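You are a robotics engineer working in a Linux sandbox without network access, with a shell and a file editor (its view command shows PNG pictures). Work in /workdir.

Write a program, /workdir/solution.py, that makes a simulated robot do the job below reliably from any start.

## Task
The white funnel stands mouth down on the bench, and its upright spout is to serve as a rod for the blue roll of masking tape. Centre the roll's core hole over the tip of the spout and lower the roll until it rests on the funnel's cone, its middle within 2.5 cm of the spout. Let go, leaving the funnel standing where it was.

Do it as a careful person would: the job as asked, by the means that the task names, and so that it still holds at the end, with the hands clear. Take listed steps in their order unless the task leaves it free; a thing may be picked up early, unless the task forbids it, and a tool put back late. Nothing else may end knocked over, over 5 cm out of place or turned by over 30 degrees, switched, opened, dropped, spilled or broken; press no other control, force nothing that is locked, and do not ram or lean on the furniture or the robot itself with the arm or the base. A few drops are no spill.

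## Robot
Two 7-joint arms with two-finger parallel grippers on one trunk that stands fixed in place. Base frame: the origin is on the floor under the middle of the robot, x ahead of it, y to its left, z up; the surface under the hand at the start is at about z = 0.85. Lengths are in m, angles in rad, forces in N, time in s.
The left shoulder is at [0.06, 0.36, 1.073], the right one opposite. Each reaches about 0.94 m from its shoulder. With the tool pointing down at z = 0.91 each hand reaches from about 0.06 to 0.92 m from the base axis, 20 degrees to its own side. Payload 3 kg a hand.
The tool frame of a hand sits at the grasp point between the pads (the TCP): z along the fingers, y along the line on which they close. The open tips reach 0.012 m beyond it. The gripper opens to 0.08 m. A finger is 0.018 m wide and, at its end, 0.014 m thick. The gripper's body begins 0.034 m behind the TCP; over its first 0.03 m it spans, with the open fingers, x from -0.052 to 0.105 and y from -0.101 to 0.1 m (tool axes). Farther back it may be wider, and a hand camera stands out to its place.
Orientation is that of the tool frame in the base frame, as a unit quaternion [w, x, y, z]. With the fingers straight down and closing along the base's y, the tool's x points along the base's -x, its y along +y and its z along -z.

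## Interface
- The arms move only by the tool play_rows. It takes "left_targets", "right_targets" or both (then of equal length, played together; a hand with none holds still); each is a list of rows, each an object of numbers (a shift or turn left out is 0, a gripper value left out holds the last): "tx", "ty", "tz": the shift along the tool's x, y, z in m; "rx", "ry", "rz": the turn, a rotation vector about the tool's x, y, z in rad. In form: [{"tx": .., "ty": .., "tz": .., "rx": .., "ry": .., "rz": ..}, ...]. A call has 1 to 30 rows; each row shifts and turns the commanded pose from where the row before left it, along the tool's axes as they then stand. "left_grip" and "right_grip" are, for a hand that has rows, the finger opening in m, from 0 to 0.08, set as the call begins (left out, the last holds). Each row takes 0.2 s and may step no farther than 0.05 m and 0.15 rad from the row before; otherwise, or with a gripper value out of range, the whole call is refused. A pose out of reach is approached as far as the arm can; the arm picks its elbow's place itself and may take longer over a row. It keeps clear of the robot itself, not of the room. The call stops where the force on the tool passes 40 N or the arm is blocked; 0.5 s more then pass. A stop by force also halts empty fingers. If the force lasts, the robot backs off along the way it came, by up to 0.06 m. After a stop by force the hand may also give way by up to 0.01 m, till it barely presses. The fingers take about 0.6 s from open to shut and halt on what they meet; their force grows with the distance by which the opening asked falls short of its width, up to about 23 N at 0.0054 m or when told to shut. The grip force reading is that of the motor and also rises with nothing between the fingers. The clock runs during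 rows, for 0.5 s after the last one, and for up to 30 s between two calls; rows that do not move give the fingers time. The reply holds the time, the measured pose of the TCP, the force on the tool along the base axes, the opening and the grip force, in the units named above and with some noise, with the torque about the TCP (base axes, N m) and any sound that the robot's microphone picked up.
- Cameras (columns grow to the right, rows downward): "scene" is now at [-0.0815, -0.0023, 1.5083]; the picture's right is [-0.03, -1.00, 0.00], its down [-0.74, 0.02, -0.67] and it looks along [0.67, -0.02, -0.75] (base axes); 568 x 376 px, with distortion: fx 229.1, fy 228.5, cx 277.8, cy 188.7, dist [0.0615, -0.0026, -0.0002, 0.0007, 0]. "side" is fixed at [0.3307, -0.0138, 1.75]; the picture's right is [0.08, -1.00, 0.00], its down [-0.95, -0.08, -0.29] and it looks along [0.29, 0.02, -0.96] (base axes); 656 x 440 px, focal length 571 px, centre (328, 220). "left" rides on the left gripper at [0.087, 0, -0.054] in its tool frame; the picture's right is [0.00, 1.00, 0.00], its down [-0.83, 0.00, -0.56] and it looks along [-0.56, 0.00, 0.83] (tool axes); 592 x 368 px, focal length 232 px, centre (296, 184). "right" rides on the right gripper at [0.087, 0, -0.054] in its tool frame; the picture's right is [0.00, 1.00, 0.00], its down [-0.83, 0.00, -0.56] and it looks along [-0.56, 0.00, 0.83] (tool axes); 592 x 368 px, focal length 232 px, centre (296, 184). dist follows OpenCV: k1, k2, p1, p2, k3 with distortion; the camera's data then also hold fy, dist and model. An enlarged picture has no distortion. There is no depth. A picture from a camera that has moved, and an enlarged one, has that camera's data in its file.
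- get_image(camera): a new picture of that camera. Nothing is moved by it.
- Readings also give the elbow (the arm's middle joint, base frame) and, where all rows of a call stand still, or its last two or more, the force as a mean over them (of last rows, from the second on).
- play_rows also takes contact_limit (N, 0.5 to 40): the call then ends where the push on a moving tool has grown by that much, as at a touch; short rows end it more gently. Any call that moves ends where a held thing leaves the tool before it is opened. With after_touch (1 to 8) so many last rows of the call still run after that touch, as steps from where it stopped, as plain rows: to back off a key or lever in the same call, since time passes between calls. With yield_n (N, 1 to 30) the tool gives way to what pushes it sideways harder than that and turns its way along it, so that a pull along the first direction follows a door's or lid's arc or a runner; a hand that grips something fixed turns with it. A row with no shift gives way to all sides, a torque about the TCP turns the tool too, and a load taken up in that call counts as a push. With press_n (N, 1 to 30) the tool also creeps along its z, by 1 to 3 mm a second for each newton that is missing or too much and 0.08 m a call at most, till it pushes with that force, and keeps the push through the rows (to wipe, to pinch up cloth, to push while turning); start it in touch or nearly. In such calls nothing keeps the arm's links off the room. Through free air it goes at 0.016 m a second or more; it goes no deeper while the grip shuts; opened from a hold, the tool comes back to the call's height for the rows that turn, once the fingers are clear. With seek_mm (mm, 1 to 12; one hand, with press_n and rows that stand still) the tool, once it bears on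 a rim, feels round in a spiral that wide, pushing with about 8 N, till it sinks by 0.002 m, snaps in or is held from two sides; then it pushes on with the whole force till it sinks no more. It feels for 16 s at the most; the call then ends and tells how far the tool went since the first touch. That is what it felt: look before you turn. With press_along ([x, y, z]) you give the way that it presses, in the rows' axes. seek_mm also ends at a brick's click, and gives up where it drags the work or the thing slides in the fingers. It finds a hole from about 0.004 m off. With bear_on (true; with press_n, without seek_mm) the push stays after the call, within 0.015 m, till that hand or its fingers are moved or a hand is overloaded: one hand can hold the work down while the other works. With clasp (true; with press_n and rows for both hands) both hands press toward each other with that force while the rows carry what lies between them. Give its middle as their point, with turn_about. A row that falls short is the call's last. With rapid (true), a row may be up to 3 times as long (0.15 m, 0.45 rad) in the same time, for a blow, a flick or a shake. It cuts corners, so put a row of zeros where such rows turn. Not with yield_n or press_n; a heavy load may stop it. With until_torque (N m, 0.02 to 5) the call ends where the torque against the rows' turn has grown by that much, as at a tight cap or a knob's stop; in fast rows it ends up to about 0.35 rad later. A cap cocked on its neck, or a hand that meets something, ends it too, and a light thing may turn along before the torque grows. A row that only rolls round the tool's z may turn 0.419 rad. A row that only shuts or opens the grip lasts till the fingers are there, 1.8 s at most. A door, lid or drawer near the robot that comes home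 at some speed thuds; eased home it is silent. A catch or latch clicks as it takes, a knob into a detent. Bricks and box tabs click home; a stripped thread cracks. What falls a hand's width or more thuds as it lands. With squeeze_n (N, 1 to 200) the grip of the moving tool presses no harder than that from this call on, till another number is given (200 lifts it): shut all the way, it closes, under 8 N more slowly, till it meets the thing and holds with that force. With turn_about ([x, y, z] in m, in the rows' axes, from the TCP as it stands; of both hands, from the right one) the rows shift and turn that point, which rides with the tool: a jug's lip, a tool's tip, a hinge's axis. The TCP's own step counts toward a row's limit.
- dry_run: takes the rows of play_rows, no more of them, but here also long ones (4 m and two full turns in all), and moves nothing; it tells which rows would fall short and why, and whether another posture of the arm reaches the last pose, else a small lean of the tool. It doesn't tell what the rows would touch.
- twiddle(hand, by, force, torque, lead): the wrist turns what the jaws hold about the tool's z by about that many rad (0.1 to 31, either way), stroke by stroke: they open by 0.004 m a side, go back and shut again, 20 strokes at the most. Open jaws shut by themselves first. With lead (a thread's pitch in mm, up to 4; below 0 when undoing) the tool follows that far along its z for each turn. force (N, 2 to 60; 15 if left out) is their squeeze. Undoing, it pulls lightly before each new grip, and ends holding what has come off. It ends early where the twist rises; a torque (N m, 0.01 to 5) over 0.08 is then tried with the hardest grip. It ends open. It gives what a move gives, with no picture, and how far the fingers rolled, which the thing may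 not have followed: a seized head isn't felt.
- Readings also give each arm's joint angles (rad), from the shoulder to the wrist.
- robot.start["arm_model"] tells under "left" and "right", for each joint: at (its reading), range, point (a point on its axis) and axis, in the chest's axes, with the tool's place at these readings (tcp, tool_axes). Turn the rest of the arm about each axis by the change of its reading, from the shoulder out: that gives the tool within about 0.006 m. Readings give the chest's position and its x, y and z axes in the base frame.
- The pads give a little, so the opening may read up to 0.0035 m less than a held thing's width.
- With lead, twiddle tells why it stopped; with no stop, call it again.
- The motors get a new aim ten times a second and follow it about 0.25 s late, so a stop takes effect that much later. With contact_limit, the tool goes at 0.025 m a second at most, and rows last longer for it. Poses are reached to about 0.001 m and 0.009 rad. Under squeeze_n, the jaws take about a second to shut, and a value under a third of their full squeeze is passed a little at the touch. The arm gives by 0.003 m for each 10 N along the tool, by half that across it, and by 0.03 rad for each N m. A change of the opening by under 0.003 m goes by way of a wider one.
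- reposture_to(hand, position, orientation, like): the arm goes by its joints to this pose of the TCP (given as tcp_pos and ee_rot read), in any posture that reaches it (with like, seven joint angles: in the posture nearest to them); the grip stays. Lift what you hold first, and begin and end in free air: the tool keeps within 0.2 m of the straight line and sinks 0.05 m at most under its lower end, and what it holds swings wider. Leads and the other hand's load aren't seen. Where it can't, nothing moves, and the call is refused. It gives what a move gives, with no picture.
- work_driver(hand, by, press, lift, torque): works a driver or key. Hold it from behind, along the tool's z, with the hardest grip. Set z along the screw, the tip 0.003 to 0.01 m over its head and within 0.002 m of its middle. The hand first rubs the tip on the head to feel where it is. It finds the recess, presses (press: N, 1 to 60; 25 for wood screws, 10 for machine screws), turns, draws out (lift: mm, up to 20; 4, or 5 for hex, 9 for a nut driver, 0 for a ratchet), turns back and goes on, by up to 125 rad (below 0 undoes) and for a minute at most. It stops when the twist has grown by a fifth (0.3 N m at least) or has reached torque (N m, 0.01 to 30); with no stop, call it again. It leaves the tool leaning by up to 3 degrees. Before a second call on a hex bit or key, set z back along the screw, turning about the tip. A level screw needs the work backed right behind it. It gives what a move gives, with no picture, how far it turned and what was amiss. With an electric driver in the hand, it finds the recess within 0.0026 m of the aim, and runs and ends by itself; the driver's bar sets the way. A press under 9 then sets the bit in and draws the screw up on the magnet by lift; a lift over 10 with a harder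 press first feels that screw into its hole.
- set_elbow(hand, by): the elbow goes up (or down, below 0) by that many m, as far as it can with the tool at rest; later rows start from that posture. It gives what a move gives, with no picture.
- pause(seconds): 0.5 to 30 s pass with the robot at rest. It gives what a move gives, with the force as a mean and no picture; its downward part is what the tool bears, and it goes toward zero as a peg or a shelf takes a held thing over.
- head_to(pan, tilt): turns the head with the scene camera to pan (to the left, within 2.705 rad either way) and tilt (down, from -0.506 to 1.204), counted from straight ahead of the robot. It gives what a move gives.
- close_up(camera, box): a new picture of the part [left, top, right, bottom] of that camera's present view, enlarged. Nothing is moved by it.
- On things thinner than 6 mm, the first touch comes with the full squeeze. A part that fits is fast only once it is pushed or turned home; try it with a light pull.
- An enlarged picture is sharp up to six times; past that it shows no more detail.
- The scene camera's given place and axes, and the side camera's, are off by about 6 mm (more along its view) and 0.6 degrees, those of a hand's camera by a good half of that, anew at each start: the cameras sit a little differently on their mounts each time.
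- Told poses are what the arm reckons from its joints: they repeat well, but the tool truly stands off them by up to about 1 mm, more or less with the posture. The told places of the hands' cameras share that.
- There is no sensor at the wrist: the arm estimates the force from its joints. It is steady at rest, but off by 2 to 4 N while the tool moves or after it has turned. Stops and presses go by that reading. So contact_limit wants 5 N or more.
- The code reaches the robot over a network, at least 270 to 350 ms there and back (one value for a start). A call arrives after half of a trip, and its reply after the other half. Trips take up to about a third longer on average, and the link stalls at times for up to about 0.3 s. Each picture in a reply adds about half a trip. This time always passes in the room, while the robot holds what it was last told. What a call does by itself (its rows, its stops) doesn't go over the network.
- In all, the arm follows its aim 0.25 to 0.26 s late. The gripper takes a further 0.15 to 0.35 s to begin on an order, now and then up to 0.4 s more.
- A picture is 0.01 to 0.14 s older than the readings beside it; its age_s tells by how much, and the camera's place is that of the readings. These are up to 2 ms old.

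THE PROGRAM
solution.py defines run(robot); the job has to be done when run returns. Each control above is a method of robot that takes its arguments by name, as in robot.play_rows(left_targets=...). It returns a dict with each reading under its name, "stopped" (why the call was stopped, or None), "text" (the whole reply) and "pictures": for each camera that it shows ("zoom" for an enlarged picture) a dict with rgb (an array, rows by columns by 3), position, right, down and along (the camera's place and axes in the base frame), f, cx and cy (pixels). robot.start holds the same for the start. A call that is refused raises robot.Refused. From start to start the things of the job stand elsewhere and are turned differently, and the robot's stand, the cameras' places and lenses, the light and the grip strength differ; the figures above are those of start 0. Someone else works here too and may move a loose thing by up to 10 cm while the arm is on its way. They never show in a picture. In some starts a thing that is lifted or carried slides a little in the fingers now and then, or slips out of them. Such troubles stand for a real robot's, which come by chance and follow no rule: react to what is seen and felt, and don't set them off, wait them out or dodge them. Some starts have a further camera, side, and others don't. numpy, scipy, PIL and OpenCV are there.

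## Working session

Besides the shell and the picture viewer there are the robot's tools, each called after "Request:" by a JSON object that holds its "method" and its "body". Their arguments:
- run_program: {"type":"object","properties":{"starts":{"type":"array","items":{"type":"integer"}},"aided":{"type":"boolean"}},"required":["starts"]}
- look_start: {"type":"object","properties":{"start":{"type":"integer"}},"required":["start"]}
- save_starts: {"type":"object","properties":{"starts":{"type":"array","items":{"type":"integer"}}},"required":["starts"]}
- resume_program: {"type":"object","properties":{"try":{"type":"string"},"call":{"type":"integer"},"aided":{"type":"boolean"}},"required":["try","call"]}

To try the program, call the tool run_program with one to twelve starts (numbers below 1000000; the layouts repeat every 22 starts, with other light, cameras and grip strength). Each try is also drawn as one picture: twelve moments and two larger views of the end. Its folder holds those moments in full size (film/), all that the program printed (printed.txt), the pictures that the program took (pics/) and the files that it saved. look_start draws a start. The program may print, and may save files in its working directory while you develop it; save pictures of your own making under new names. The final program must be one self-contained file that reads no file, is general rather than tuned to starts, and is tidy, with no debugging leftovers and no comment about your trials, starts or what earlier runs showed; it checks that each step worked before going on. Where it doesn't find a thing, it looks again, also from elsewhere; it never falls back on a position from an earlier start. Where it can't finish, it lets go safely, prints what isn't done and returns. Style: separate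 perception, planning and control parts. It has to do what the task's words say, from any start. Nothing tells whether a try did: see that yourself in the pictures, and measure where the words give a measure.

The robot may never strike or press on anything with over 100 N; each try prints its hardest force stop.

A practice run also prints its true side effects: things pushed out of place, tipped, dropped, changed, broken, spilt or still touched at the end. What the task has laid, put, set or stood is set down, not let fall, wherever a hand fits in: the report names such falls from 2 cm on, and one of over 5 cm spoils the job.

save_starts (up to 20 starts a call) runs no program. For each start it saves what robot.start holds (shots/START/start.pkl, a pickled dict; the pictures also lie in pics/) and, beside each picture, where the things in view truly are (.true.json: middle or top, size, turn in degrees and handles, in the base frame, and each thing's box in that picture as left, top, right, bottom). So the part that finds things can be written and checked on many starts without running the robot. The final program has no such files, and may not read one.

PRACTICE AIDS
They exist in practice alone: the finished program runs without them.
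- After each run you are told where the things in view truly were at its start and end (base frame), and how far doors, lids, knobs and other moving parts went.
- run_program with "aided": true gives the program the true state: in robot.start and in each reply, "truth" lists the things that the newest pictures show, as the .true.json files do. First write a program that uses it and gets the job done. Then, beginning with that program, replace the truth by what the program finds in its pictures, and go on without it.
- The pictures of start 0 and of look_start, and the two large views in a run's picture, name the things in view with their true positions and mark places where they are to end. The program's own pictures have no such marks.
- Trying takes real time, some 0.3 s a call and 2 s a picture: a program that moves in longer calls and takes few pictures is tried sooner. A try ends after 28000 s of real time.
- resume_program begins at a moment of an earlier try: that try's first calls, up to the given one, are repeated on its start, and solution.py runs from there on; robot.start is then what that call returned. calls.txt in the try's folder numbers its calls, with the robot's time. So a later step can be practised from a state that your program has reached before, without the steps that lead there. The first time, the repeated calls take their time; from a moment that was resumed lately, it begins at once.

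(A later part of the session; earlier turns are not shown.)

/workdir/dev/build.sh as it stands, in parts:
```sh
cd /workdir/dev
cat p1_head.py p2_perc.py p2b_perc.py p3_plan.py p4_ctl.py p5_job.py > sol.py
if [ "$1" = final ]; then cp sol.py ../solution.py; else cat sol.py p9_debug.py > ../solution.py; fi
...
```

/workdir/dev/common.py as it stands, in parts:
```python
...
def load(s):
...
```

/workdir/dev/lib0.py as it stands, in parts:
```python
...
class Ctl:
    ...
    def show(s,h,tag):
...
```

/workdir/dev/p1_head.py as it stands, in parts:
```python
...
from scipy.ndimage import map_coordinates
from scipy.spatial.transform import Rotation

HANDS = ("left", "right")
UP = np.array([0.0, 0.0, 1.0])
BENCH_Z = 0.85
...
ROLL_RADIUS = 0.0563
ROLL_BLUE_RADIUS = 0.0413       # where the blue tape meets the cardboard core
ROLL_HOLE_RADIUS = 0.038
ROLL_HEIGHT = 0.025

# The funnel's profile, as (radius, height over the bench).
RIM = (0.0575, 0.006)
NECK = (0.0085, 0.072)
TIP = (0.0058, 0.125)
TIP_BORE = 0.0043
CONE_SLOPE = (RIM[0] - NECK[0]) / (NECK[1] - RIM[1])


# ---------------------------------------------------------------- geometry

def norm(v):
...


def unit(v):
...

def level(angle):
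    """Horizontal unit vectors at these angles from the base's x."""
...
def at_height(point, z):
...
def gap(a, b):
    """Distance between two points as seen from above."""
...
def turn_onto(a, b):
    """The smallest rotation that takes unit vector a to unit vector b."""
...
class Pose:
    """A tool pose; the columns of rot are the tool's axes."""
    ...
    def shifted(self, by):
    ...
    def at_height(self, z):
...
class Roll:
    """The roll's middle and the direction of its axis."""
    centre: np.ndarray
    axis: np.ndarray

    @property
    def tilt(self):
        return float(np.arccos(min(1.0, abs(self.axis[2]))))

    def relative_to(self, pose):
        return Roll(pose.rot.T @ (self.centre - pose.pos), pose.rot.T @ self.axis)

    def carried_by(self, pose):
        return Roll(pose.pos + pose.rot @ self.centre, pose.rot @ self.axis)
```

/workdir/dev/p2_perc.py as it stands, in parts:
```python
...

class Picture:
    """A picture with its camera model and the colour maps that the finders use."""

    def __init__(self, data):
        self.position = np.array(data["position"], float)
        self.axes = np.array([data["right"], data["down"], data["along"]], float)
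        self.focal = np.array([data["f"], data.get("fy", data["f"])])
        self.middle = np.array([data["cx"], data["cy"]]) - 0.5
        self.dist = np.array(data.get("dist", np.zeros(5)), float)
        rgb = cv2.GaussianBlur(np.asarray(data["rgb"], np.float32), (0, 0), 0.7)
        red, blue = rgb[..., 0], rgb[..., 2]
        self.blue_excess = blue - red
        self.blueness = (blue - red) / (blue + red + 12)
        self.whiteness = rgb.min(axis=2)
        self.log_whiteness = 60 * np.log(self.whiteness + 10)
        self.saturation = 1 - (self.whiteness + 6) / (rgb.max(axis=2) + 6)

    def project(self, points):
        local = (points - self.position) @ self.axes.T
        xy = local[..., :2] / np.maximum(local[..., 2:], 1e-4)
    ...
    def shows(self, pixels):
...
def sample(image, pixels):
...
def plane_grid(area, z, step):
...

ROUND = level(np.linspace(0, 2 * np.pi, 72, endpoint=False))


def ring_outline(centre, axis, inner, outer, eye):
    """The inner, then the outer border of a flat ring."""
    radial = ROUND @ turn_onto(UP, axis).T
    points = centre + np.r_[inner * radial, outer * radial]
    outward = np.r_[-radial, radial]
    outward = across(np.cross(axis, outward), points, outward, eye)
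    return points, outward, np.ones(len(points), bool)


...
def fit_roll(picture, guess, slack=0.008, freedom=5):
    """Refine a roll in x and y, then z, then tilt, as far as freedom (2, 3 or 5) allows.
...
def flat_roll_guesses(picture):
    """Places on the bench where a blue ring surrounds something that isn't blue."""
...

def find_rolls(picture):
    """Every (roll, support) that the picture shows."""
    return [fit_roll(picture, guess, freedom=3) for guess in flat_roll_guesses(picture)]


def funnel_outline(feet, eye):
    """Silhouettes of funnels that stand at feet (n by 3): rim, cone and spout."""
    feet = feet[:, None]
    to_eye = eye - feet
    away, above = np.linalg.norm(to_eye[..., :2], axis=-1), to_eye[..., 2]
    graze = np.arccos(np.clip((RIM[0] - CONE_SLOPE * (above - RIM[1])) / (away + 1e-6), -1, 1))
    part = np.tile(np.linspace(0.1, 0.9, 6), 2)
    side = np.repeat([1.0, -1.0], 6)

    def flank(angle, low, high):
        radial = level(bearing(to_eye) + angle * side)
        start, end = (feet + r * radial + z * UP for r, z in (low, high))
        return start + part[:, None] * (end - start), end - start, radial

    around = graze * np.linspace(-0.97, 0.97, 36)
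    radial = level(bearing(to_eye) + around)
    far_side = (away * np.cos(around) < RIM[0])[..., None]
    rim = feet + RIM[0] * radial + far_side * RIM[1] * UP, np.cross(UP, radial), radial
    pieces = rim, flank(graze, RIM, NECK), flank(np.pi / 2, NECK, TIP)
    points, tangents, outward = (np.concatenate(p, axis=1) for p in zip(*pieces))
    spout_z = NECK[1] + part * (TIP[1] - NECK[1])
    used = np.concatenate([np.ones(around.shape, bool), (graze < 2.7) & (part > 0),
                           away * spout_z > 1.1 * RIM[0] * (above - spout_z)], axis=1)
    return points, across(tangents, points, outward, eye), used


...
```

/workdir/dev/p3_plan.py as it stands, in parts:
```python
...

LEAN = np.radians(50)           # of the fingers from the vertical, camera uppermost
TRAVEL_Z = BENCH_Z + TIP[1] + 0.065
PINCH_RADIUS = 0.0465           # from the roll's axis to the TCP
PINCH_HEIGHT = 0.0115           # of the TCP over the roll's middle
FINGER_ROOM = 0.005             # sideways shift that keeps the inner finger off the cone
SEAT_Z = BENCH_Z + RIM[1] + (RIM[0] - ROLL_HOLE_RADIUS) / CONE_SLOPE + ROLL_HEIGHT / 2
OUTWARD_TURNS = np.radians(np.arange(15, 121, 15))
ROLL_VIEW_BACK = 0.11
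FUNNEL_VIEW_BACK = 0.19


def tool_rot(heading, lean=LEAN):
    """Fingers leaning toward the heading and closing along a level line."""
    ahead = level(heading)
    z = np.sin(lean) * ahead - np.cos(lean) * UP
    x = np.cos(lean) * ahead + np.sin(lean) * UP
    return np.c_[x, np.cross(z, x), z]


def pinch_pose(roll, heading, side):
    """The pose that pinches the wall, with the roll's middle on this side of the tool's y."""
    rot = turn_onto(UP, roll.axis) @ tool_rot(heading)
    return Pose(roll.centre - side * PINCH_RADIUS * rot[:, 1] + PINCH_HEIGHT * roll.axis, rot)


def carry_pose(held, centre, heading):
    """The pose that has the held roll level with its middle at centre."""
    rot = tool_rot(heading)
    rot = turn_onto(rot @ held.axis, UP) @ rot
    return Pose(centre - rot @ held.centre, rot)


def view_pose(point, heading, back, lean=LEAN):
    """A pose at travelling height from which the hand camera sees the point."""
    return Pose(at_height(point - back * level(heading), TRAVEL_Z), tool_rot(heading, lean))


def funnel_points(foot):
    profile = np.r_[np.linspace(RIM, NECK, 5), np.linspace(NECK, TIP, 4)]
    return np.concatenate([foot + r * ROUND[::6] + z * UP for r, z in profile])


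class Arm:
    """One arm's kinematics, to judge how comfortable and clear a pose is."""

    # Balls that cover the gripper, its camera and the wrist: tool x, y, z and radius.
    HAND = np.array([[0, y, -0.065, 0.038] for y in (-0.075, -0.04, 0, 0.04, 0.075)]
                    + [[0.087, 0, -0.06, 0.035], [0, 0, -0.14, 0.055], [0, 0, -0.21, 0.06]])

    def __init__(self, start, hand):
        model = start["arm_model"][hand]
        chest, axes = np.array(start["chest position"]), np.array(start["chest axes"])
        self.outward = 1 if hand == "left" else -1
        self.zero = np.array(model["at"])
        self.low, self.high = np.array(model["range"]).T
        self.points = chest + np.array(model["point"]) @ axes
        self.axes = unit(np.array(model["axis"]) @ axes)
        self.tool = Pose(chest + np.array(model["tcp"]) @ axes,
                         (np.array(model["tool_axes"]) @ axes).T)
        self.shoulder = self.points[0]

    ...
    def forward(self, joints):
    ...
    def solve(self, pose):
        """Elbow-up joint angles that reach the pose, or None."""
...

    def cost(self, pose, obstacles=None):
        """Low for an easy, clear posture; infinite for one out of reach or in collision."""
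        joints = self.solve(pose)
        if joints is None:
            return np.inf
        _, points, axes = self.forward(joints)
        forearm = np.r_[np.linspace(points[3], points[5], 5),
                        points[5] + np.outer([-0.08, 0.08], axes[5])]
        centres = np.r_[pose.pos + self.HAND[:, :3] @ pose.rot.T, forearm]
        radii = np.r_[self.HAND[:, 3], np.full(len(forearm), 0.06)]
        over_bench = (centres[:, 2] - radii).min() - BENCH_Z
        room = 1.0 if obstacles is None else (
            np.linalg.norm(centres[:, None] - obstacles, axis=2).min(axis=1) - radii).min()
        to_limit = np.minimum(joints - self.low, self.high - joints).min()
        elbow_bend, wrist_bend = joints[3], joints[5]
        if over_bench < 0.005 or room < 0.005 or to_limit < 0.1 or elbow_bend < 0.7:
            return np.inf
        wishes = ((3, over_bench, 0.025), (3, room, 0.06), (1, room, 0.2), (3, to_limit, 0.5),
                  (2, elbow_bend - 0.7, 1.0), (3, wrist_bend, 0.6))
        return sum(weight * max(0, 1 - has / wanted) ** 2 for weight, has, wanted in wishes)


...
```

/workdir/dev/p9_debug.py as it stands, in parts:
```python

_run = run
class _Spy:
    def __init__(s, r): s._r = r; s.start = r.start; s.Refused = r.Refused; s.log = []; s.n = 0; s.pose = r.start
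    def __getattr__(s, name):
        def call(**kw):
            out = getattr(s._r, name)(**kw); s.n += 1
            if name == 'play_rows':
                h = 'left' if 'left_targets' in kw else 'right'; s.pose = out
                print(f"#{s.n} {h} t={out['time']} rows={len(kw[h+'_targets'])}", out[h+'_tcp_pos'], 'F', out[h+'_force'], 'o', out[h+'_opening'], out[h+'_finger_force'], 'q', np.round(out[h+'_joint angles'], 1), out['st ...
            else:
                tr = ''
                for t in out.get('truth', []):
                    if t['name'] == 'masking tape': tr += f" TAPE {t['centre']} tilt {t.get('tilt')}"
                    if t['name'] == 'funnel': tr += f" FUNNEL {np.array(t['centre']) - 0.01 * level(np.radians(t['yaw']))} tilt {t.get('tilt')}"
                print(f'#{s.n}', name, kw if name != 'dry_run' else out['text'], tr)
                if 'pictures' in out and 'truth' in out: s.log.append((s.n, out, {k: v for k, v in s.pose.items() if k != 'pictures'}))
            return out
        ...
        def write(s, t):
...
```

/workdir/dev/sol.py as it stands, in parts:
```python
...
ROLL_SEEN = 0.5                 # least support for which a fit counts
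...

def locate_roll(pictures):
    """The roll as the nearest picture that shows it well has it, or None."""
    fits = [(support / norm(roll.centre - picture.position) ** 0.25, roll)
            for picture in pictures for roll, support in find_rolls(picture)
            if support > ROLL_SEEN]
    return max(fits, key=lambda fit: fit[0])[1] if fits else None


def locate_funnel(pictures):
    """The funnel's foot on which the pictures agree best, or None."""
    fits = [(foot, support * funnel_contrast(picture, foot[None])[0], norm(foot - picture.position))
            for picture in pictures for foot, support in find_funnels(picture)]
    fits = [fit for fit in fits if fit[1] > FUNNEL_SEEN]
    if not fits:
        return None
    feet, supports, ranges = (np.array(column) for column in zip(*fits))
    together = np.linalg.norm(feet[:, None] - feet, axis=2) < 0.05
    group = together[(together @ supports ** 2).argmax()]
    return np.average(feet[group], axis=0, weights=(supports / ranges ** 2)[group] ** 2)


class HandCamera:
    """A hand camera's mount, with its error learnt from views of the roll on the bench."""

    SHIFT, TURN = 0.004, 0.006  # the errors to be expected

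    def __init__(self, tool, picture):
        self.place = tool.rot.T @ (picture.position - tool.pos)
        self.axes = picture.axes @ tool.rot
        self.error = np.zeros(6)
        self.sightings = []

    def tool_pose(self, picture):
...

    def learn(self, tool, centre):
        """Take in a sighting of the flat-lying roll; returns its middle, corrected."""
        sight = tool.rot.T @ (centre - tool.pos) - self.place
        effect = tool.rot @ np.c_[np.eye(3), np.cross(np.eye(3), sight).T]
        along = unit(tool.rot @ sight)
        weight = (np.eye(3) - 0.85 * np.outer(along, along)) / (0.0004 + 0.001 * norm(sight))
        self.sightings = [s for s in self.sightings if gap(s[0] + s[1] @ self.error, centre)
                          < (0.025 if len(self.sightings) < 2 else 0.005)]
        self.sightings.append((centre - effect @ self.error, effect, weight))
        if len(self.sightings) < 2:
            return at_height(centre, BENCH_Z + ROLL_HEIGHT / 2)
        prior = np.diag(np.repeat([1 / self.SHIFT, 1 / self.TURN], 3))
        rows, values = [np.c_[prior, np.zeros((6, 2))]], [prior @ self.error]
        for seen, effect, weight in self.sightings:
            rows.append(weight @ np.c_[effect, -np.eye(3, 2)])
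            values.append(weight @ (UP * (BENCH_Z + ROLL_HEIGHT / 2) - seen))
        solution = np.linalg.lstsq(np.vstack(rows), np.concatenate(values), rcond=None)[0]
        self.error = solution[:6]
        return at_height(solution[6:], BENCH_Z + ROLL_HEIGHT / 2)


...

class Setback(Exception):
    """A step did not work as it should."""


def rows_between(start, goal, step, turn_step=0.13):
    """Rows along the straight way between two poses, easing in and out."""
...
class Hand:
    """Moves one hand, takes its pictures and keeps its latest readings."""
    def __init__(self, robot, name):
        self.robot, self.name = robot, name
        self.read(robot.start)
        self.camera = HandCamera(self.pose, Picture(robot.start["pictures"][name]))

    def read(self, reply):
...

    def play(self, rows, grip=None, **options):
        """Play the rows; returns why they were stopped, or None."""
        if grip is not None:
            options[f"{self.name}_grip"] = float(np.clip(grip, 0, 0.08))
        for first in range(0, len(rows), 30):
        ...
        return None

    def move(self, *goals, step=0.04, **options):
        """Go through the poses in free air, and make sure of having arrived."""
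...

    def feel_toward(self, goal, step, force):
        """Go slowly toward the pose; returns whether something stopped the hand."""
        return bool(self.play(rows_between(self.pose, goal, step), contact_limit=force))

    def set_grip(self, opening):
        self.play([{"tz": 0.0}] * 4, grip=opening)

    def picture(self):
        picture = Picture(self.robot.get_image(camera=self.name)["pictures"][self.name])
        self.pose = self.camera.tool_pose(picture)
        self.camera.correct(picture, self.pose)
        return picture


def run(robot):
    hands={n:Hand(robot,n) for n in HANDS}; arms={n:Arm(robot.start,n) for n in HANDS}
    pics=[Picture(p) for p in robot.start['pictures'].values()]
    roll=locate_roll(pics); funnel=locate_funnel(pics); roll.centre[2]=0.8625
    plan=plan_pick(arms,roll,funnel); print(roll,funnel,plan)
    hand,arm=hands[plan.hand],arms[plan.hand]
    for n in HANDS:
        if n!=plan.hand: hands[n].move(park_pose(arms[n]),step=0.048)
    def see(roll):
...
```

View /workdir/dev/o.png

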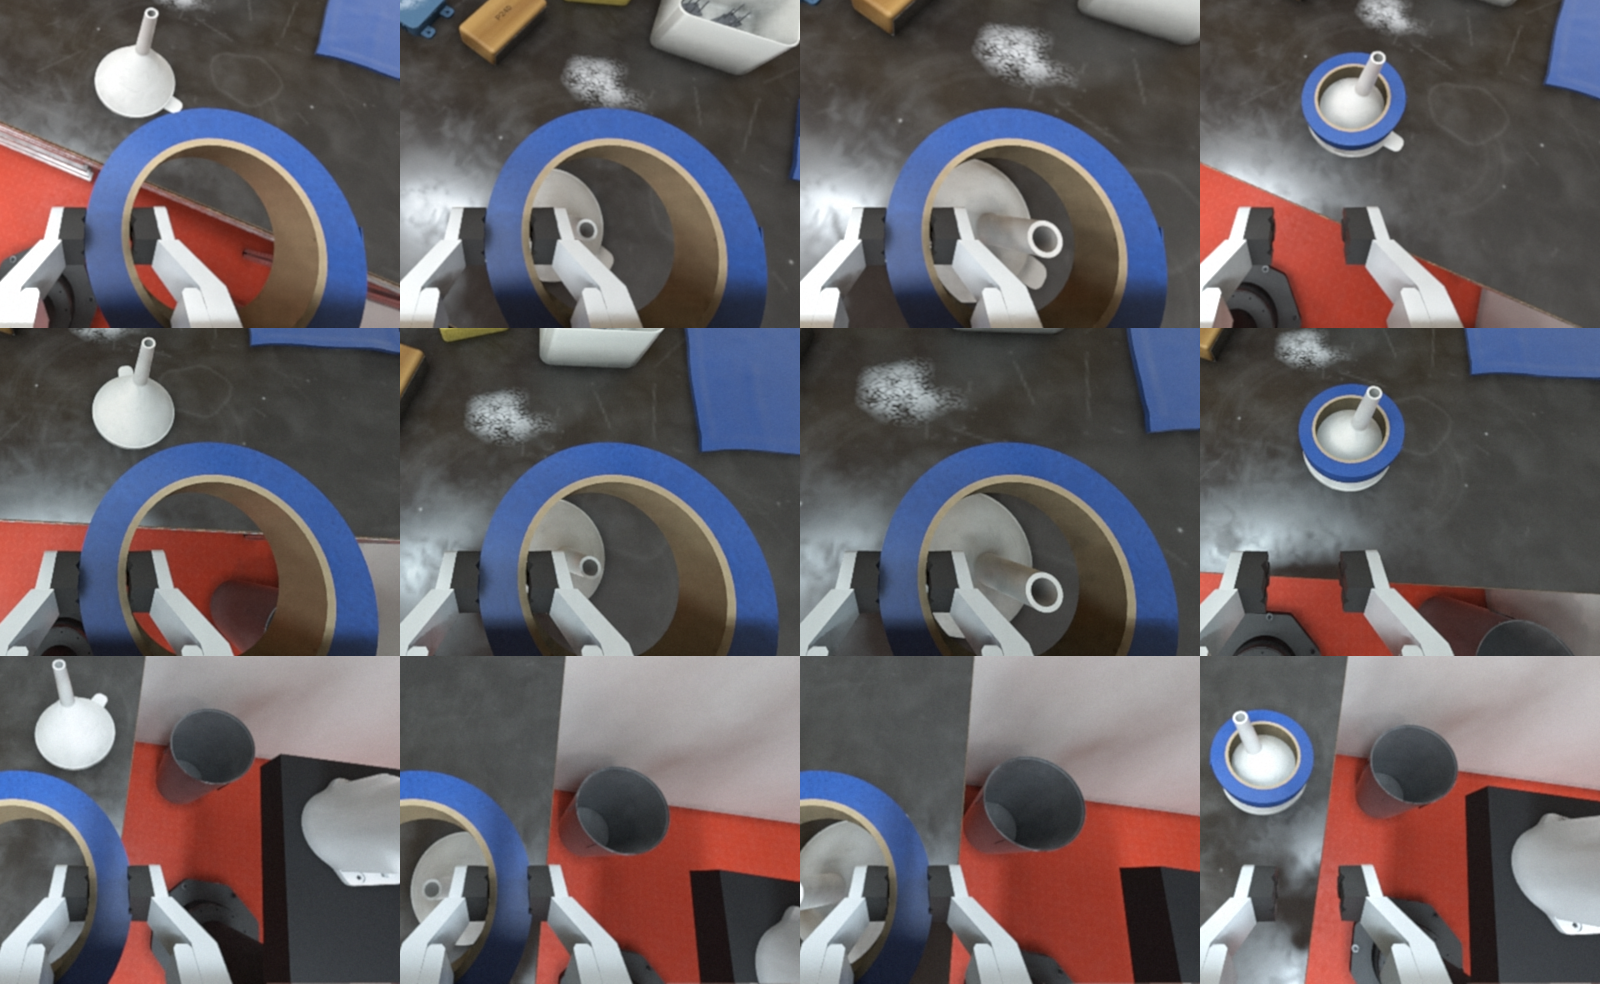

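```bash
cd /workdir/dev; python3 - <<'E'
s=open('p2_perc.py').read()
s=s.replace('''class Picture:''','''ROLL_SEEN = 0.52                # least support for which a fit counts
FUNNEL_SEEN = 0.45
TIP_SEEN = 0.6
ROUND = level(np.linspace(0, 2 * np.pi, 72, endpoint=False))


class Picture:''').replace('''ROUND = level(np.linspace(0, 2 * np.pi, 72, endpoint=False))


def ring_outline''','def ring_outline')
s=s.replace('''        red, blue = rgb[..., 0], rgb[..., 2]
''','''        red, green, blue = np.moveaxis(rgb, 2, 0)
''').replace('''(rgb.max(axis=2) + 6)
''','''(rgb.max(axis=2) + 6)
        self.coloured = (np.ptp(rgb, axis=2) > 40) & (self.saturation > 0.3)
        self.floor = red > 1.7 * green
''')
a=s.index('def find_rolls'); b=s.index('def funnel_outline')
s=s[:a]+'''def tilted_roll_guesses(picture):
    """For each hole in the blue, the two rolls whose core would look like it."""
    mask = (picture.blueness > 0.2).astype(np.uint8)
    contours, nesting = cv2.findContours(mask, cv2.RETR_CCOMP, cv2.CHAIN_APPROX_NONE)
    holes = [c for k, c in enumerate(contours) if nesting[0, k, 3] >= 0 and cv2.contourArea(c) > 60]
    guesses = []
    for hole in sorted(holes, key=cv2.contourArea)[-4:]:
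        rays = picture.rays(hole[:, 0].astype(float))
        first, second = np.triu_indices(3)
        cone = np.zeros((3, 3))
        terms = rays[:, first] * rays[:, second]
        cone[first, second] = np.linalg.svd(terms, full_matrices=False)[2][-1]
        cone += cone.T
        (low, middle, high), vectors = np.linalg.eigh(-cone * np.sign(np.linalg.det(cone)))
        if not low < 0 < middle:
            continue
        for sign in (1, -1):
            axis = unit(vectors @ [np.sqrt(middle - low), 0, sign * np.sqrt(high - middle)])
            axis *= -np.sign(axis @ rays[0])
            circle = rays / -(rays @ axis)[:, None]
            centre = np.linalg.solve(cone, axis)
            centre /= -(centre @ axis)
            scale = ROLL_BLUE_RADIUS / np.linalg.norm(circle - centre, axis=1).mean()
            guesses.append(Roll(picture.position + scale * centre - axis * ROLL_HEIGHT / 2, axis))
    return [guess for guess in guesses if could_rest(guess)]


def could_rest(roll):
    lowest = (roll.centre[2] - ROLL_RADIUS * np.sin(roll.tilt)
              - ROLL_HEIGHT / 2 * np.cos(roll.tilt))
    return -0.03 < lowest - BENCH_Z < 0.08 and roll.axis[2] > -0.2


def blue_wall_share(picture, roll):
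    """How much of the outer wall that faces the camera is in fact blue."""
    radial = ROUND @ turn_onto(UP, roll.axis).T
    facing = radial[np.argsort(radial @ (roll.centre - picture.position))[:12]]
    wall = roll.centre + (ROLL_RADIUS - 0.002) * facing
    return (sample(picture.blueness, picture.project(wall)) > 0.15).mean()


def locate_roll(pictures):
    """The roll and the picture that shows it best, or (None, None)."""
    fits = [(0.0, None, None)]
    for picture in pictures:
        for guesses, freedom, favour in ((flat_roll_guesses(picture), 3, 1.1),
                                         (tilted_roll_guesses(picture), 5, 1.0)):
            for roll, support in (fit_roll(picture, g, freedom=freedom) for g in guesses):
                if support > ROLL_SEEN and could_rest(roll):
                    merit = favour * support * (2 + blue_wall_share(picture, roll))
                    fits.append((merit / norm(roll.centre - picture.position) ** 0.3, roll, picture))
    return max(fits, key=lambda fit: fit[0])[1:]


def find_clutter(picture, roll):
    """Points on the coloured things that lie round the roll."""
    area = [(middle - 0.25, middle + 0.25) for middle in roll.centre[:2]]
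    points = plane_grid(area, BENCH_Z + 0.02, 0.01)
    pixels = picture.project(points)
    taken = sample(np.float32(picture.coloured & ~picture.floor), pixels) > 0.9
    past_roll = np.cross(unit(points - picture.position), roll.centre - picture.position)
    on_roll = np.linalg.norm(past_roll, axis=1) < ROLL_RADIUS + 0.008
    return points[taken & picture.shows(pixels) & ~on_roll] + 0.01 * UP


'''+s[b:]
open('p2_perc.py','w').write(s)
s=open('p1_head.py').read()
s=s.replace('''ROLL_HEIGHT = 0.025
''','''ROLL_HEIGHT = 0.025
LYING_Z = BENCH_Z + ROLL_HEIGHT / 2
''').replace('''/ (NECK[1] - RIM[1])
''','''/ (NECK[1] - RIM[1])
TIP_Z = BENCH_Z + TIP[1]
SEAT_Z = LYING_Z + RIM[1] + (RIM[0] - ROLL_HOLE_RADIUS) / CONE_SLOPE
''').replace('''    def relative_to''','''    def lies_flat(self, slack):
        return self.tilt < 0.06 and abs(self.centre[2] - LYING_Z) < slack

    def settled(self, slack):
        """Exactly flat on the bench if it is so within the slack, else as it is."""
        return Roll(at_height(self.centre, LYING_Z), UP) if self.lies_flat(slack) else self

    def relative_to''')
open('p1_head.py','w').write(s)
s=open('p2b_perc.py').read()
s=s[s.index('def locate_funnel'):]
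s=s.replace('class HandCamera:','''def locate_tip(picture, foot):
    """The funnel's foot, from the bright lip of a spout near the expected place, or None."""
    tips = plane_grid([(middle - 0.02, middle + 0.02) for middle in foot[:2]], TIP_Z, 0.0005)
    bore, lip, beyond = (
        sample(picture.log_whiteness, picture.project(tips[:, None] + radius * ROUND[::4]))
        for radius in (0.7 * TIP_BORE, (TIP_BORE + TIP[0]) / 2, 1.25 * TIP[0]))
    scores = (0.65 * np.tanh((lip - bore) / 12) + 0.35 * np.tanh((lip - beyond) / 6)).mean(axis=1)
    return at_height(tips[scores.argmax()], BENCH_Z) if scores.max() > TIP_SEEN else None


class HandCamera:''')
s=s.replace('''        self.error = np.zeros(6)
        self.sightings = []
''','''        self.forget()

    def forget(self):
        self.error = np.zeros(6)
        self.sightings = []
        self.calibrated = False
''')
s=s[:s.index('    def learn(')]+'''    def learn(self, tool, roll):
        """Take in one more sighting of the flat, unmoved roll; returns the roll, corrected."""
        sight = roll.relative_to(tool).centre - self.place
        effect = tool.rot @ np.c_[np.eye(3), np.cross(np.eye(3), sight).T]
        along = unit(tool.rot @ sight)
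        weight = (np.eye(3) - 0.85 * np.outer(along, along)) / (0.0004 + 0.001 * norm(sight))
        self.sightings.append((roll.centre - effect @ self.error, effect, weight))
        prior = np.diag(np.repeat([1 / self.SHIFT, 1 / self.TURN], 3))
        rows, values = [np.c_[prior, np.zeros((6, 2))]], [np.zeros(6)]
        for seen, effect, weight in self.sightings:
            rows.append(weight @ np.c_[effect, -np.eye(3, 2)])
            values.append(weight @ (LYING_Z * UP - seen))
        solution = np.linalg.lstsq(np.vstack(rows), np.concatenate(values), rcond=None)[0]
        self.error = solution[:6]
        return Roll(at_height(solution[6:], LYING_Z), UP)


'''
open('p2b_perc.py','w').write(s)

s=open('p3_plan.py').read()
a=s.index('LEAN ='); b=s.index('def tool_rot')
s=s[:a]+'''LEAN = np.radians(50)           # of the fingers from the vertical, camera uppermost
USABLE_LEAN = np.radians([44, 64])
TRAVEL_Z = TIP_Z + 0.06
PINCH_RADIUS = 0.0465           # from the roll's axis to the TCP
PINCH_HEIGHT = 0.0065           # of the TCP over the roll's middle
PINCH_AHEAD = 0.002             # centres the slanting pads on the wall
FINGER_CORNER = np.array([-0.009, 0.024, 0.012])    # lowest outer corner, pinching the wall
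FINGER_PLAY = 0.002             # room that the inner finger needs in order to open
OUTWARD_TURNS = np.radians(np.arange(15, 136, 15))
ROLL_VIEW_BACK = 0.12
FUNNEL_VIEW_BACK = 0.20


'''+s[b:]
a=s.index('def pinch_pose'); b=s.index('def view_pose')
s=s[:a]+'''def pinch_pose(roll, heading, side):
    """The pose that pinches the wall, with the roll's middle on this side of the tool's y."""
    tilt, rot = turn_onto(UP, roll.axis), tool_rot(heading)
    offset = PINCH_HEIGHT * UP + PINCH_AHEAD * level(heading) - side * PINCH_RADIUS * rot[:, 1]
    return Pose(roll.centre + tilt @ offset, tilt @ rot)


def hold_is_usable(held):
    """Whether a roll held like this can be levelled and lowered over the spout."""
    lean = np.arctan2(held.axis[0], -held.axis[2])
    return USABLE_LEAN[0] < lean < USABLE_LEAN[1] and abs(held.axis[1]) < 0.3


def carry_pose(held, centre, heading, axis=UP):
    """The pose that gives the held roll this middle and axis."""
    rot = tool_rot(heading)
    rot = turn_onto(rot @ held.axis, axis) @ rot
    return Pose(centre - rot @ held.centre, rot)


def seat_pose(held, foot, heading):
    """The pose in which the roll's free side lies on the cone and the inner finger just clears it.

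    The finger keeps the pinched side up, so the free side is dipped toward its final
    height; the roll then settles nearly level when it is let go.
    """
    side = np.sign(held.centre[1])
    to_pinch = -side * tool_rot(heading)[:, 1]
    for dip in np.radians(np.arange(0, MOST_DIP + 1, 2)):
        axis = np.cos(dip) * UP - np.sin(dip) * to_pinch
        pose = carry_pose(held, np.zeros(3), heading, axis)
        finger = pose.pos + pose.rot @ (FINGER_CORNER * [1, side, 1])
        edge = -turn_onto(UP, axis) @ (ROLL_HOLE_RADIUS * to_pinch + ROLL_HEIGHT / 2 * UP)
        span = (finger - edge) @ to_pinch - FINGER_PLAY
        radius = (span + CONE_SLOPE * (finger[2] - edge[2])) / 2
        if radius > ROLL_HOLE_RADIUS - 0.001:
            break
    radius = min(radius, ROLL_HOLE_RADIUS)
    touch = foot - radius * to_pinch + (RIM[1] + (RIM[0] - radius) / CONE_SLOPE) * UP
    return pose.shifted(touch - edge)


'''+s[b:]
s=s.replace('OUTWARD_TURNS = np','MOST_DIP = 12                   # degrees\nOUTWARD_TURNS = np')
s=s.replace('''def funnel_points(foot):''','''def first_view_pose(arm, roll, heading):
    """An upright view from across the pinch's heading, which shows up the camera's error."""
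    place = roll.centre - 0.12 * level(arm.heading(roll.centre, 0))
    return Pose(at_height(place, TRAVEL_Z + 0.03), tool_rot(heading + 1.8 * arm.outward, 0.0))


def park_pose(arm):
    """High up and out of the other arm's way, with the camera on the bench."""
    return Pose(arm.shoulder + [0.34, 0.06 * arm.outward, 0.30], tool_rot(2.3 * arm.outward, 0.0))


def funnel_points(foot):''').replace('def view_pose(point, heading, back, lean=LEAN)','def view_pose(point, heading, back)').replace('TRAVEL_Z), tool_rot(heading, lean))','TRAVEL_Z), tool_rot(heading))')
s=s.replace('''[0, 0, -0.21, 0.06]])
''','''[0, 0, -0.21, 0.06]])
    FINGERS = np.array([[0, y, -0.005, 0.012] for y in (-0.028, 0.028)])
''')
a=s.index('    def cost(')
s=s[:a]+'''    def cost(self, pose, funnel=(), clutter=()):
        """Low for an easy, clear posture; infinite for one out of reach or in collision."""
        joints = self.solve(pose)
        if joints is None:
            return np.inf
        _, points, axes = self.forward(joints)
        forearm = np.r_[np.linspace(points[3], points[5], 5),
                        points[5] + np.outer([-0.08, 0.08], axes[5])]
        balls = np.r_[self.FINGERS, self.HAND]
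        centres = np.r_[pose.pos + balls[:, :3] @ pose.rot.T, forearm]
        radii = np.r_[balls[:, 3], np.full(len(forearm), 0.06)]
        off_funnel, off_clutter = (
            (cdist(centres, things).min(axis=1) - radii).min() if len(things) else 1.0
            for things in (funnel, clutter))
        over_bench = (centres[:, 2] - radii)[len(self.FINGERS):].min() - BENCH_Z
        to_limit = np.minimum(joints - self.low, self.high - joints).min()
        elbow_bend, wrist_bend = joints[3], joints[5]
        if over_bench < 0.005 or off_funnel < 0.005 or to_limit < 0.1 or elbow_bend < 0.7:
            return np.inf
        wishes = ((3, over_bench, 0.02), (3, off_funnel, 0.06), (1, off_funnel, 0.2),
                  (0.7, off_clutter, 0.02), (3, to_limit, 0.5), (2, elbow_bend - 0.7, 1.0),
                  (3, wrist_bend, 0.6))
        return sum(weight * max(0, 1 - has / wanted) ** 2 for weight, has, wanted in wishes)


@dataclass
class Pinch:
    """A way to hold the roll: which hand, which side of it and which heading."""
    cost: float
    hand: str
    side: int
    heading: float


def best_pinch(arm, roll, side, view_back, funnel=(), clutter=(), blocked=()):
    """The best heading for a roll that lies, or is to lie, like this."""
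    options = []
    for turn in OUTWARD_TURNS:
        heading = arm.heading(roll.centre, turn)
        pose = pinch_pose(roll, heading, side)
        cost = 0.4 * (turn - 1.1) ** 2 + arm.cost(pose, funnel, clutter)
        if np.isfinite(cost):
            cost += 0.5 * arm.cost(view_pose(pose.pos, heading, view_back))
            cost += 3 * abs(pose.pos[0] - roll.centre[0])
            cost += 3 * sum(gap(pose.pos, place) < 0.03 for place in blocked)
        options.append(Pinch(cost, arm.name, side, heading))
    return min(options, key=lambda pinch: pinch.cost)


def plan_seating(arm, side, foot):
    return best_pinch(arm, Roll(at_height(foot, SEAT_Z), UP), side, FUNNEL_VIEW_BACK)


def plan_pinch(arms, roll, foot, clutter, blocked):
    """The pinch that serves best at the roll and, if any can, at the funnel; or None."""
    def whole_cost(pinch):
        return pinch.cost + min(plan_seating(arms[pinch.hand], pinch.side, foot).cost, 20)

    best = min((best_pinch(arm, roll, side, ROLL_VIEW_BACK, funnel_points(foot), clutter, blocked)
                for arm in arms.values() for side in (1, -1)), key=whole_cost)
    return best if np.isfinite(best.cost) else None


def plan_rest(origin, foot, clutter, hand_over):
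    """A free place for the roll: near where it lay or, to hand it over, where both arms reach."""
    places = np.linspace(origin, [origin[0], 0.0, origin[2]], 12)
    places = places[np.abs(places[:, 1] - origin[1]) < 0.18]
    free = cdist(places[:, :2], foot[None, :2])[:, 0] > ROLL_RADIUS + RIM[0] + 0.03
    if len(clutter):
        free &= cdist(places[:, :2], clutter[:, :2]).min(axis=1) > ROLL_RADIUS + 0.005
    place = places[free][-1 if hand_over else 0] if free.any() else origin
    return at_height(place, LYING_Z)


'''
s=s.replace('''        self.outward = 1 if''','''        self.name = hand
        self.outward = 1 if''')
open('p3_plan.py','w').write(s)
s=open('p1_head.py').read()
s=s.replace('from scipy.spatial.transform','from scipy.spatial.distance import cdist\nfrom scipy.spatial.transform')
open('p1_head.py','w').write(s)

s=open('p4_ctl.py').read()
s=s.replace('''class Setback(Exception):
    """A step did not work as it should."""
''','''ATTEMPTS = 16
READY_OPENING = 0.042


class Setback(Exception):
    """A step did not work; the job may be taken up afresh."""


class Impasse(Exception):
    """The job cannot be finished."""
''')
a=s.index('    def feel_toward'); b=s.index('    def set_grip')
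s=s[:a]+'''    def feel_toward(self, goal, step, force):
        """Go slowly down to the pose or a touch; returns the height that is left.

        The force reading wanders, so an early stop counts only if it comes again.
        """
        left = self.pose.pos[2] - goal.pos[2]
        for _ in range(4):
            stopped = self.play(rows_between(self.pose, goal, step), contact_limit=force)
            before, left = left, self.pose.pos[2] - goal.pos[2]
            if not stopped or left < 0.007 or before - left < 0.002:
                break
        return left

    def rise(self):
        """Straight up to travelling height, going on if a dropped load stops the rows."""
        for _ in range(3):
            if self.pose.pos[2] < TRAVEL_Z - 0.005:
                self.play(rows_between(self.pose, self.pose.at_height(TRAVEL_Z), 0.02))
        if self.pose.pos[2] < TRAVEL_Z - 0.02:
            raise Impasse(f"the {self.name} hand cannot rise clear")

'''+s[b:]
s=s.replace('''    def play(self''','''    @property
    def holding(self):
        return self.grip == 0 and self.opening > 0.004

    def play(self''').replace('''            options[f"{self.name}_grip"] = float(np.clip(grip, 0, 0.08))''','''            self.grip = options[f"{self.name}_grip"] = float(np.clip(grip, 0, 0.08))''').replace('''        self.read(robot.start)
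''','''        self.read(robot.start)
        self.grip = self.opening
''')
open('p4_ctl.py','w').write(s)
E
cat > p5_job.py <<'E'
class Job:
    """The steps of the job, and what is known of the roll and the funnel between them."""

    def __init__(self, robot):
        self.robot = robot
        self.hands = {name: Hand(robot, name) for name in HANDS}
        self.arms = {name: Arm(robot.start, name) for name in HANDS}
        self.room_cameras = [name for name in robot.start["pictures"] if name not in HANDS]
        self.roll = None        # where the roll lies, or lay before it was lifted
        self.held = None        # the roll in the tool's frame
        self.foot = None        # the middle of the funnel's mouth
        self.pinch = None
        self.clutter = ()
        self.blocked = []       # places where the fingers could not get down

    @property
    def hand(self):
        return self.hands[self.pinch.hand]

    @property
    def arm(self):
        return self.arms[self.pinch.hand]

    def attempt(self):
        """Do the job once through; returns how far the roll's middle is from the spout."""
        self.survey()
        if not self.roll_is_on_funnel():
            self.choose_pinch()
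            self.approach_roll()
            self.pick_up()
            heading = self.centre_over_spout()
            self.lower_onto_cone(heading)
            self.let_go()
        return self.inspect()

    def pictures(self):
        return ([hand.picture() for hand in self.hands.values()]
                + [Picture(self.robot.get_image(camera=name)["pictures"][name])
                   for name in self.room_cameras])

    def views(self):
        """Sets of pictures, first from here and then from other places of head and hands."""
        yield self.pictures()
        for pan, ahead, inward, down in ((0.0, 0.0, 0.0, 0.0), (0.4, 0.18, 0.2, 0.15),
                                         (-0.4, 0.3, 0.05, 0.15)):
            self.robot.head_to(pan=pan, tilt=0.75)
            for name, hand in self.hands.items():
                if not any(other.holding for other in self.hands.values()):
                    arm = self.arms[name]
                    hand.move(park_pose(arm).shifted([ahead, -inward * arm.outward, -down]))
                elif hand.holding:
                    hand.move(hand.pose.shifted(0.03 * UP), step=0.02)
            yield self.pictures()

    def survey(self):
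        """Find the roll and the funnel."""
        self.roll, foot = None, None
        for pictures in self.views():
            if self.roll is None:
                self.roll, picture = locate_roll(pictures)
                if self.roll is not None:
                    self.clutter = find_clutter(picture, self.roll)
            if foot is None:
                foot = locate_funnel(pictures)
                self.foot = self.foot if foot is None else foot
            if self.roll is not None and (foot is not None or self.roll_is_on_funnel()):
                return
        raise Impasse("the roll is not to be seen" if self.roll is None
                      else "no standing funnel is to be seen")

    def roll_is_on_funnel(self):
        return self.foot is not None and gap(self.roll.centre, self.foot) < ROLL_HOLE_RADIUS

    def choose_pinch(self):
        self.roll = self.roll.settled(0.015)
        pinch = plan_pinch(self.arms, self.roll, self.foot, self.clutter, self.blocked)
        if pinch is None:
            raise Impasse("neither hand can get at the roll where it lies")
        self.pinch = pinch
        for name, hand in self.hands.items():
            if name != pinch.hand:
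                hand.move(park_pose(self.arms[name]))

    def pinch_pose(self):
        return pinch_pose(self.roll, self.pinch.heading, self.pinch.side)

    def sight_roll(self, tolerance):
        """Measure the lying roll again, and make sure that it has stayed where it was."""
        picture, camera = self.hand.picture(), self.hand.camera
        roll, support = fit_roll(picture, self.roll)
        if support < ROLL_SEEN:
            roll, _ = locate_roll([picture])
        if roll is None or gap(roll.centre, self.roll.centre) > tolerance:
            raise Setback("the roll is not where it was seen before")
        if not camera.calibrated and roll.lies_flat(0.014):
            roll = camera.learn(self.hand.pose, roll)
        self.roll = roll.settled(0.003)
        return picture

    def approach_roll(self):
        """Come to just above the wall, looking from two sides on the way."""
        hand, heading = self.hand, self.pinch.heading
        tolerance = 0.04
        if not hand.camera.calibrated:
            hand.camera.forget()
            hand.move(first_view_pose(self.arm, self.roll, heading), grip=0.08)
            self.sight_roll(tolerance)
            tolerance = 0.02
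        hand.move(view_pose(self.pinch_pose().pos, heading, ROLL_VIEW_BACK), grip=READY_OPENING)
        picture = self.sight_roll(tolerance)
        others = [other.picture() for other in self.hands.values() if other is not hand]
        foot = locate_funnel([picture] + others)
        if foot is not None and gap(foot, self.foot) > 0.03:
            raise Setback("the funnel is not where it was seen before")
        goal = self.pinch_pose()
        hand.move(goal.at_height(TRAVEL_Z), goal.shifted(0.04 * self.roll.axis), step=0.03)
        self.sight_roll(0.008)

    def pick_up(self):
        hand, goal = self.hand, self.pinch_pose()
        hand.move(goal.shifted(0.027 * self.roll.axis), contact_limit=10)
        if hand.feel_toward(goal, step=0.004, force=7) > 0.007:
            self.blocked.append(goal.pos)
            raise Setback("something stopped the fingers above the pinch")
        expected = self.roll.relative_to(hand.pose)
        self.held = expected
        self.sight_held()
        if norm(self.held.centre - expected.centre) > 0.008:
            raise Setback("the roll's wall is not between the fingers")
        hand.set_grip(0)
        if not 0.012 < hand.opening < 0.028:
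            hand.camera.forget()
            hand.set_grip(READY_OPENING)
            raise Setback("the fingers did not shut on the roll's wall")
        hand.camera.calibrated = len(hand.camera.sightings) > 2
        hand.move(hand.pose.shifted(0.04 * UP), step=0.006)
        self.check_hold()
        hand.move(hand.pose.at_height(TRAVEL_Z + 0.01), step=0.015)
        self.check_hold()

    def sight_held(self):
        """Measure how the roll sits between the fingers."""
        picture = self.hand.picture()
        guess = self.held.carried_by(self.hand.pose)
        fits = [fit_roll(picture, Roll(guess.centre - sag * UP, guess.axis)) for sag in (0, 0.012)]
        roll, support = fit_roll(picture, max(fits, key=lambda fit: fit[1])[0], slack=0.004)
        if support < ROLL_SEEN:
            raise Setback("the roll is not to be seen between the fingers")
        self.held = roll.relative_to(self.hand.pose)
        return picture

    def check_hold(self):
        if not self.hand.holding:
            raise Setback("the roll slipped out of the fingers")
        picture = self.sight_held()
        if not hold_is_usable(self.held):
            raise Setback("the roll has turned too far in the fingers")
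        return picture

    def carry_pose(self, z, heading, back=0.0):
        return carry_pose(self.held, at_height(self.foot, z) - back * level(heading), heading)

    def find_funnel_again(self, picture):
        foot = locate_funnel([picture])
        views = self.views()
        while foot is None:
            pictures = next(views, None)
            if pictures is None:
                raise Setback("the funnel is not to be seen")
            foot = locate_funnel(pictures)
        return foot

    def centre_over_spout(self):
        """Carry the roll until the spout's tip shows through the core; returns the heading."""
        for _ in range(5):
            seating = plan_seating(self.arm, self.pinch.side, self.foot)
            if not np.isfinite(seating.cost):
                self.put_down(hand_over=True)
                raise Setback(f"the funnel is beyond the {self.hand.name} hand's reach")
            heading = seating.heading
            self.hand.move(self.carry_pose(TRAVEL_Z, heading, FUNNEL_VIEW_BACK), step=0.03)
            expected, self.foot = self.foot, self.find_funnel_again(self.check_hold())
            if gap(expected, self.foot) > 0.025:
                continue
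            self.hand.move(self.carry_pose(TRAVEL_Z, heading), step=0.025)
            self.check_hold()
            self.hand.move(self.carry_pose(TIP_Z + ROLL_HEIGHT, heading), step=0.01)
            foot = locate_tip(self.check_hold(), self.foot)
            if foot is not None and gap(foot, self.foot) < 0.012:
                self.foot = foot
                return heading
            self.hand.move(self.carry_pose(TRAVEL_Z, heading), step=0.015)
        raise Setback("the spout's tip does not show through the core")

    def lower_onto_cone(self, heading):
        hand = self.hand
        hand.move(self.carry_pose(TIP_Z + ROLL_HEIGHT, heading),
                  self.carry_pose(TIP_Z - ROLL_HEIGHT, heading), step=0.008)
        foot = locate_tip(self.check_hold(), self.foot)
        if foot is None or gap(foot, self.foot) > 0.012:
            raise Setback("the spout has not come up through the core")
        self.foot = foot
        hand.move(seat_pose(self.held, foot, heading).shifted(0.015 * UP), step=0.006)
        self.check_hold()
        past_seat = 0.003
        goal = seat_pose(self.held, foot, heading).shifted(-past_seat * UP)
        if hand.feel_toward(goal, step=0.0012, force=5) > past_seat + 0.008:
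            raise Setback("something stopped the roll above the cone")

    def let_go(self):
        """Open only as far as the cone allows, then wider on the way up."""
        hand = self.hand
        hand.set_grip(max(hand.opening, 0.017) + 0.004)
        away = -self.pinch.side * hand.pose.rot[:, 1]
        hand.move(hand.pose.shifted(0.008 * UP + 0.002 * away), step=0.003)
        hand.move(hand.pose.shifted(0.03 * UP), step=0.006, grip=hand.opening + 0.006)
        hand.rise()

    def inspect(self):
        """Look at the result from aside; returns the roll's distance from the spout."""
        seating = plan_seating(self.arm, self.pinch.side, self.foot)
        for back in (ROLL_VIEW_BACK, ROLL_VIEW_BACK - 0.03, ROLL_VIEW_BACK + 0.04):
            self.hand.move(view_pose(self.foot, seating.heading, back), grip=0.08)
            picture = self.hand.picture()
            roll, _ = locate_roll([picture], Roll(at_height(self.foot, SEAT_Z), UP))
            foot = locate_tip(picture, self.foot)
            if roll is not None and foot is not None:
                if gap(roll.centre, foot) > 0.024 or roll.centre[2] > SEAT_Z + 0.02:
                    raise Setback("the roll does not rest on the cone")
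                return gap(roll.centre, foot)
        raise Setback("the roll is not to be seen on the spout")

    def put_down(self, hand_over=False):
        """Set the held roll down on the bench and open."""
        hand = self.hand
        rest = Roll(plan_rest(self.roll.centre, self.foot, self.clutter, hand_over), UP)
        pinch = best_pinch(self.arm, rest, self.pinch.side, 0.0, funnel_points(self.foot),
                           self.clutter)
        heading = pinch.heading if np.isfinite(pinch.cost) else self.pinch.heading
        goal = pinch_pose(rest, heading, self.pinch.side)
        if gap(hand.pose.pos, goal.pos) > 0.02:
            hand.rise()
            hand.move(goal.at_height(TRAVEL_Z + 0.02), step=0.03)
        hand.feel_toward(goal, step=0.005, force=8)
        hand.set_grip(READY_OPENING)

    def stand_clear(self):
        """End up empty-handed at travelling height."""
        if self.pinch is None:
            return
        for _ in range(2):
            if self.hand.holding:
                with suppress(Setback):
                    self.put_down()
        if self.hand.holding:
            self.hand.feel_toward(self.hand.pose.at_height(LYING_Z + PINCH_HEIGHT), 0.005, 6)
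            self.hand.set_grip(READY_OPENING)
        self.hand.rise()
        self.hand.set_grip(0.08)


def run(robot):
    job = Job(robot)
    try:
        for _ in range(ATTEMPTS):
            try:
                offset = job.attempt()
            except (Setback, robot.Refused) as setback:
                print(f"Setback: {setback}.")
                job.stand_clear()
            else:
                print(f"Done: the roll rests on the cone, {1000 * offset:.0f} mm from the spout.")
                return
        raise Impasse("too many setbacks")
    except (Impasse, robot.Refused) as impasse:
        print(f"Not done: the roll is not known to rest on the funnel ({impasse}).")
E
python3 - <<'E'
s=open('/workdir/dev/p2_perc.py').read()
s=s.replace('def locate_roll(pictures):','def locate_roll(pictures, *hints):').replace("(tilted_roll_guesses(picture), 5, 1.0)","([*tilted_roll_guesses(picture), *hints], 5, 1.0)")
open('/workdir/dev/p2_perc.py','w').write(s)
s=open('/workdir/dev/p9_debug.py').read()
s=s.replace('''_run = run
''','''_run = run
def _trace(owner, name, show):
    f = owner[name] if isinstance(owner, dict) else getattr(owner, name)
    def g(*a, **k):
        r = f(*a, **k); print('  ' + name, show(r, *a)); return r
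    owner.__setitem__(name, g) if isinstance(owner, dict) else setattr(owner, name, g)
_trace(globals(), 'locate_roll', lambda r, *a: r[0] and (r[0].centre, round(np.degrees(r[0].tilt))))
for _n in ('locate_funnel', 'locate_tip', 'plan_pinch'): _trace(globals(), _n, lambda r, *a: r)
_trace(globals(), 'seat_pose', lambda r, *a: r.pos)
_trace(Job, 'sight_roll', lambda r, j, *a: f'{j.roll.centre} {np.degrees(j.roll.tilt):.0f} err {j.hand.camera.error}')
_trace(Job, 'sight_held', lambda r, j: f'{j.held.carried_by(j.hand.pose).centre} in tool {j.held.centre} {j.held.axis}')
''')
open('/workdir/dev/p9_debug.py','w').write(s)
E
sh build.sh; python3 -c "
from common import *
import sol as S,time
np.set_printoptions(precision=4,suppress=True,linewidth=160)
def score(picture,foot):
    tips = S.plane_grid([(m - 0.02, m + 0.02) for m in foot[:2]], S.TIP_Z, 0.0005)
    bore, lip, beyond = (S.sample(picture.log_whiteness, picture.project(tips[:, None] + radius * S.ROUND[::4])) for radius in (0.7 * S.TIP_BORE, (S.TIP_BORE + S.TIP[0]) / 2, 1.25 * S.TIP[0]))
    sc=(0.65 * np.tanh((lip - bore) / 12) + 0.35 * np.tanh((lip - beyond) / 6)).mean(axis=1); b=tips[sc.argmax()]
    return '%.2f/%.2f %.1f'%(sc.max(),sc[np.linalg.norm(tips-b,axis=1)>0.004].max(),1000*S.gap(b,foot))
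for s in (2,3,11):
    out=[]
    for n,o,_ in pickle.load(open(f'../runs/004_start{s}/log.pkl','rb')):
        if n in (13,15,17,26):
            f=[t for t in o['truth'] if t['name']=='funnel'][0]; F=np.array(f['centre'])-0.01*S.level(np.radians(f['yaw'])); P=S.Picture(list(o['pictures'].values())[0]); out.append(score(P,F))
    print(s,out,S.locate_roll([P])[0],S.locate_roll([P],S.Roll(S.at_height(F,S.SEAT_Z),S.UP))[0])
"
```

```text
2 ['0.95/0.30 1.0', '0.89/0.32 2.7', '1.00/0.38 2.7', '0.97/0.42 1.8'] None Roll(centre=array([ 0.6323, -0.0705,  0.8956]), axis=array([-0.0736,  0.1516,  0.9857]))
3 ['0.95/0.33 1.0', '0.88/0.37 3.2', '1.00/0.38 3.6', '0.96/0.45 0.5'] None Roll(centre=array([ 0.6606, -0.1754,  0.8991]), axis=array([0.0353, 0.1222, 0.9919]))
11 ['0.81/0.26 4.7', '0.78/0.28 4.3', '1.00/0.48 4.7', '0.89/0.45 4.5'] None Roll(centre=array([ 0.5312, -0.4161,  0.8943]), axis=array([-0.1504, -0.0095,  0.9886]))
```

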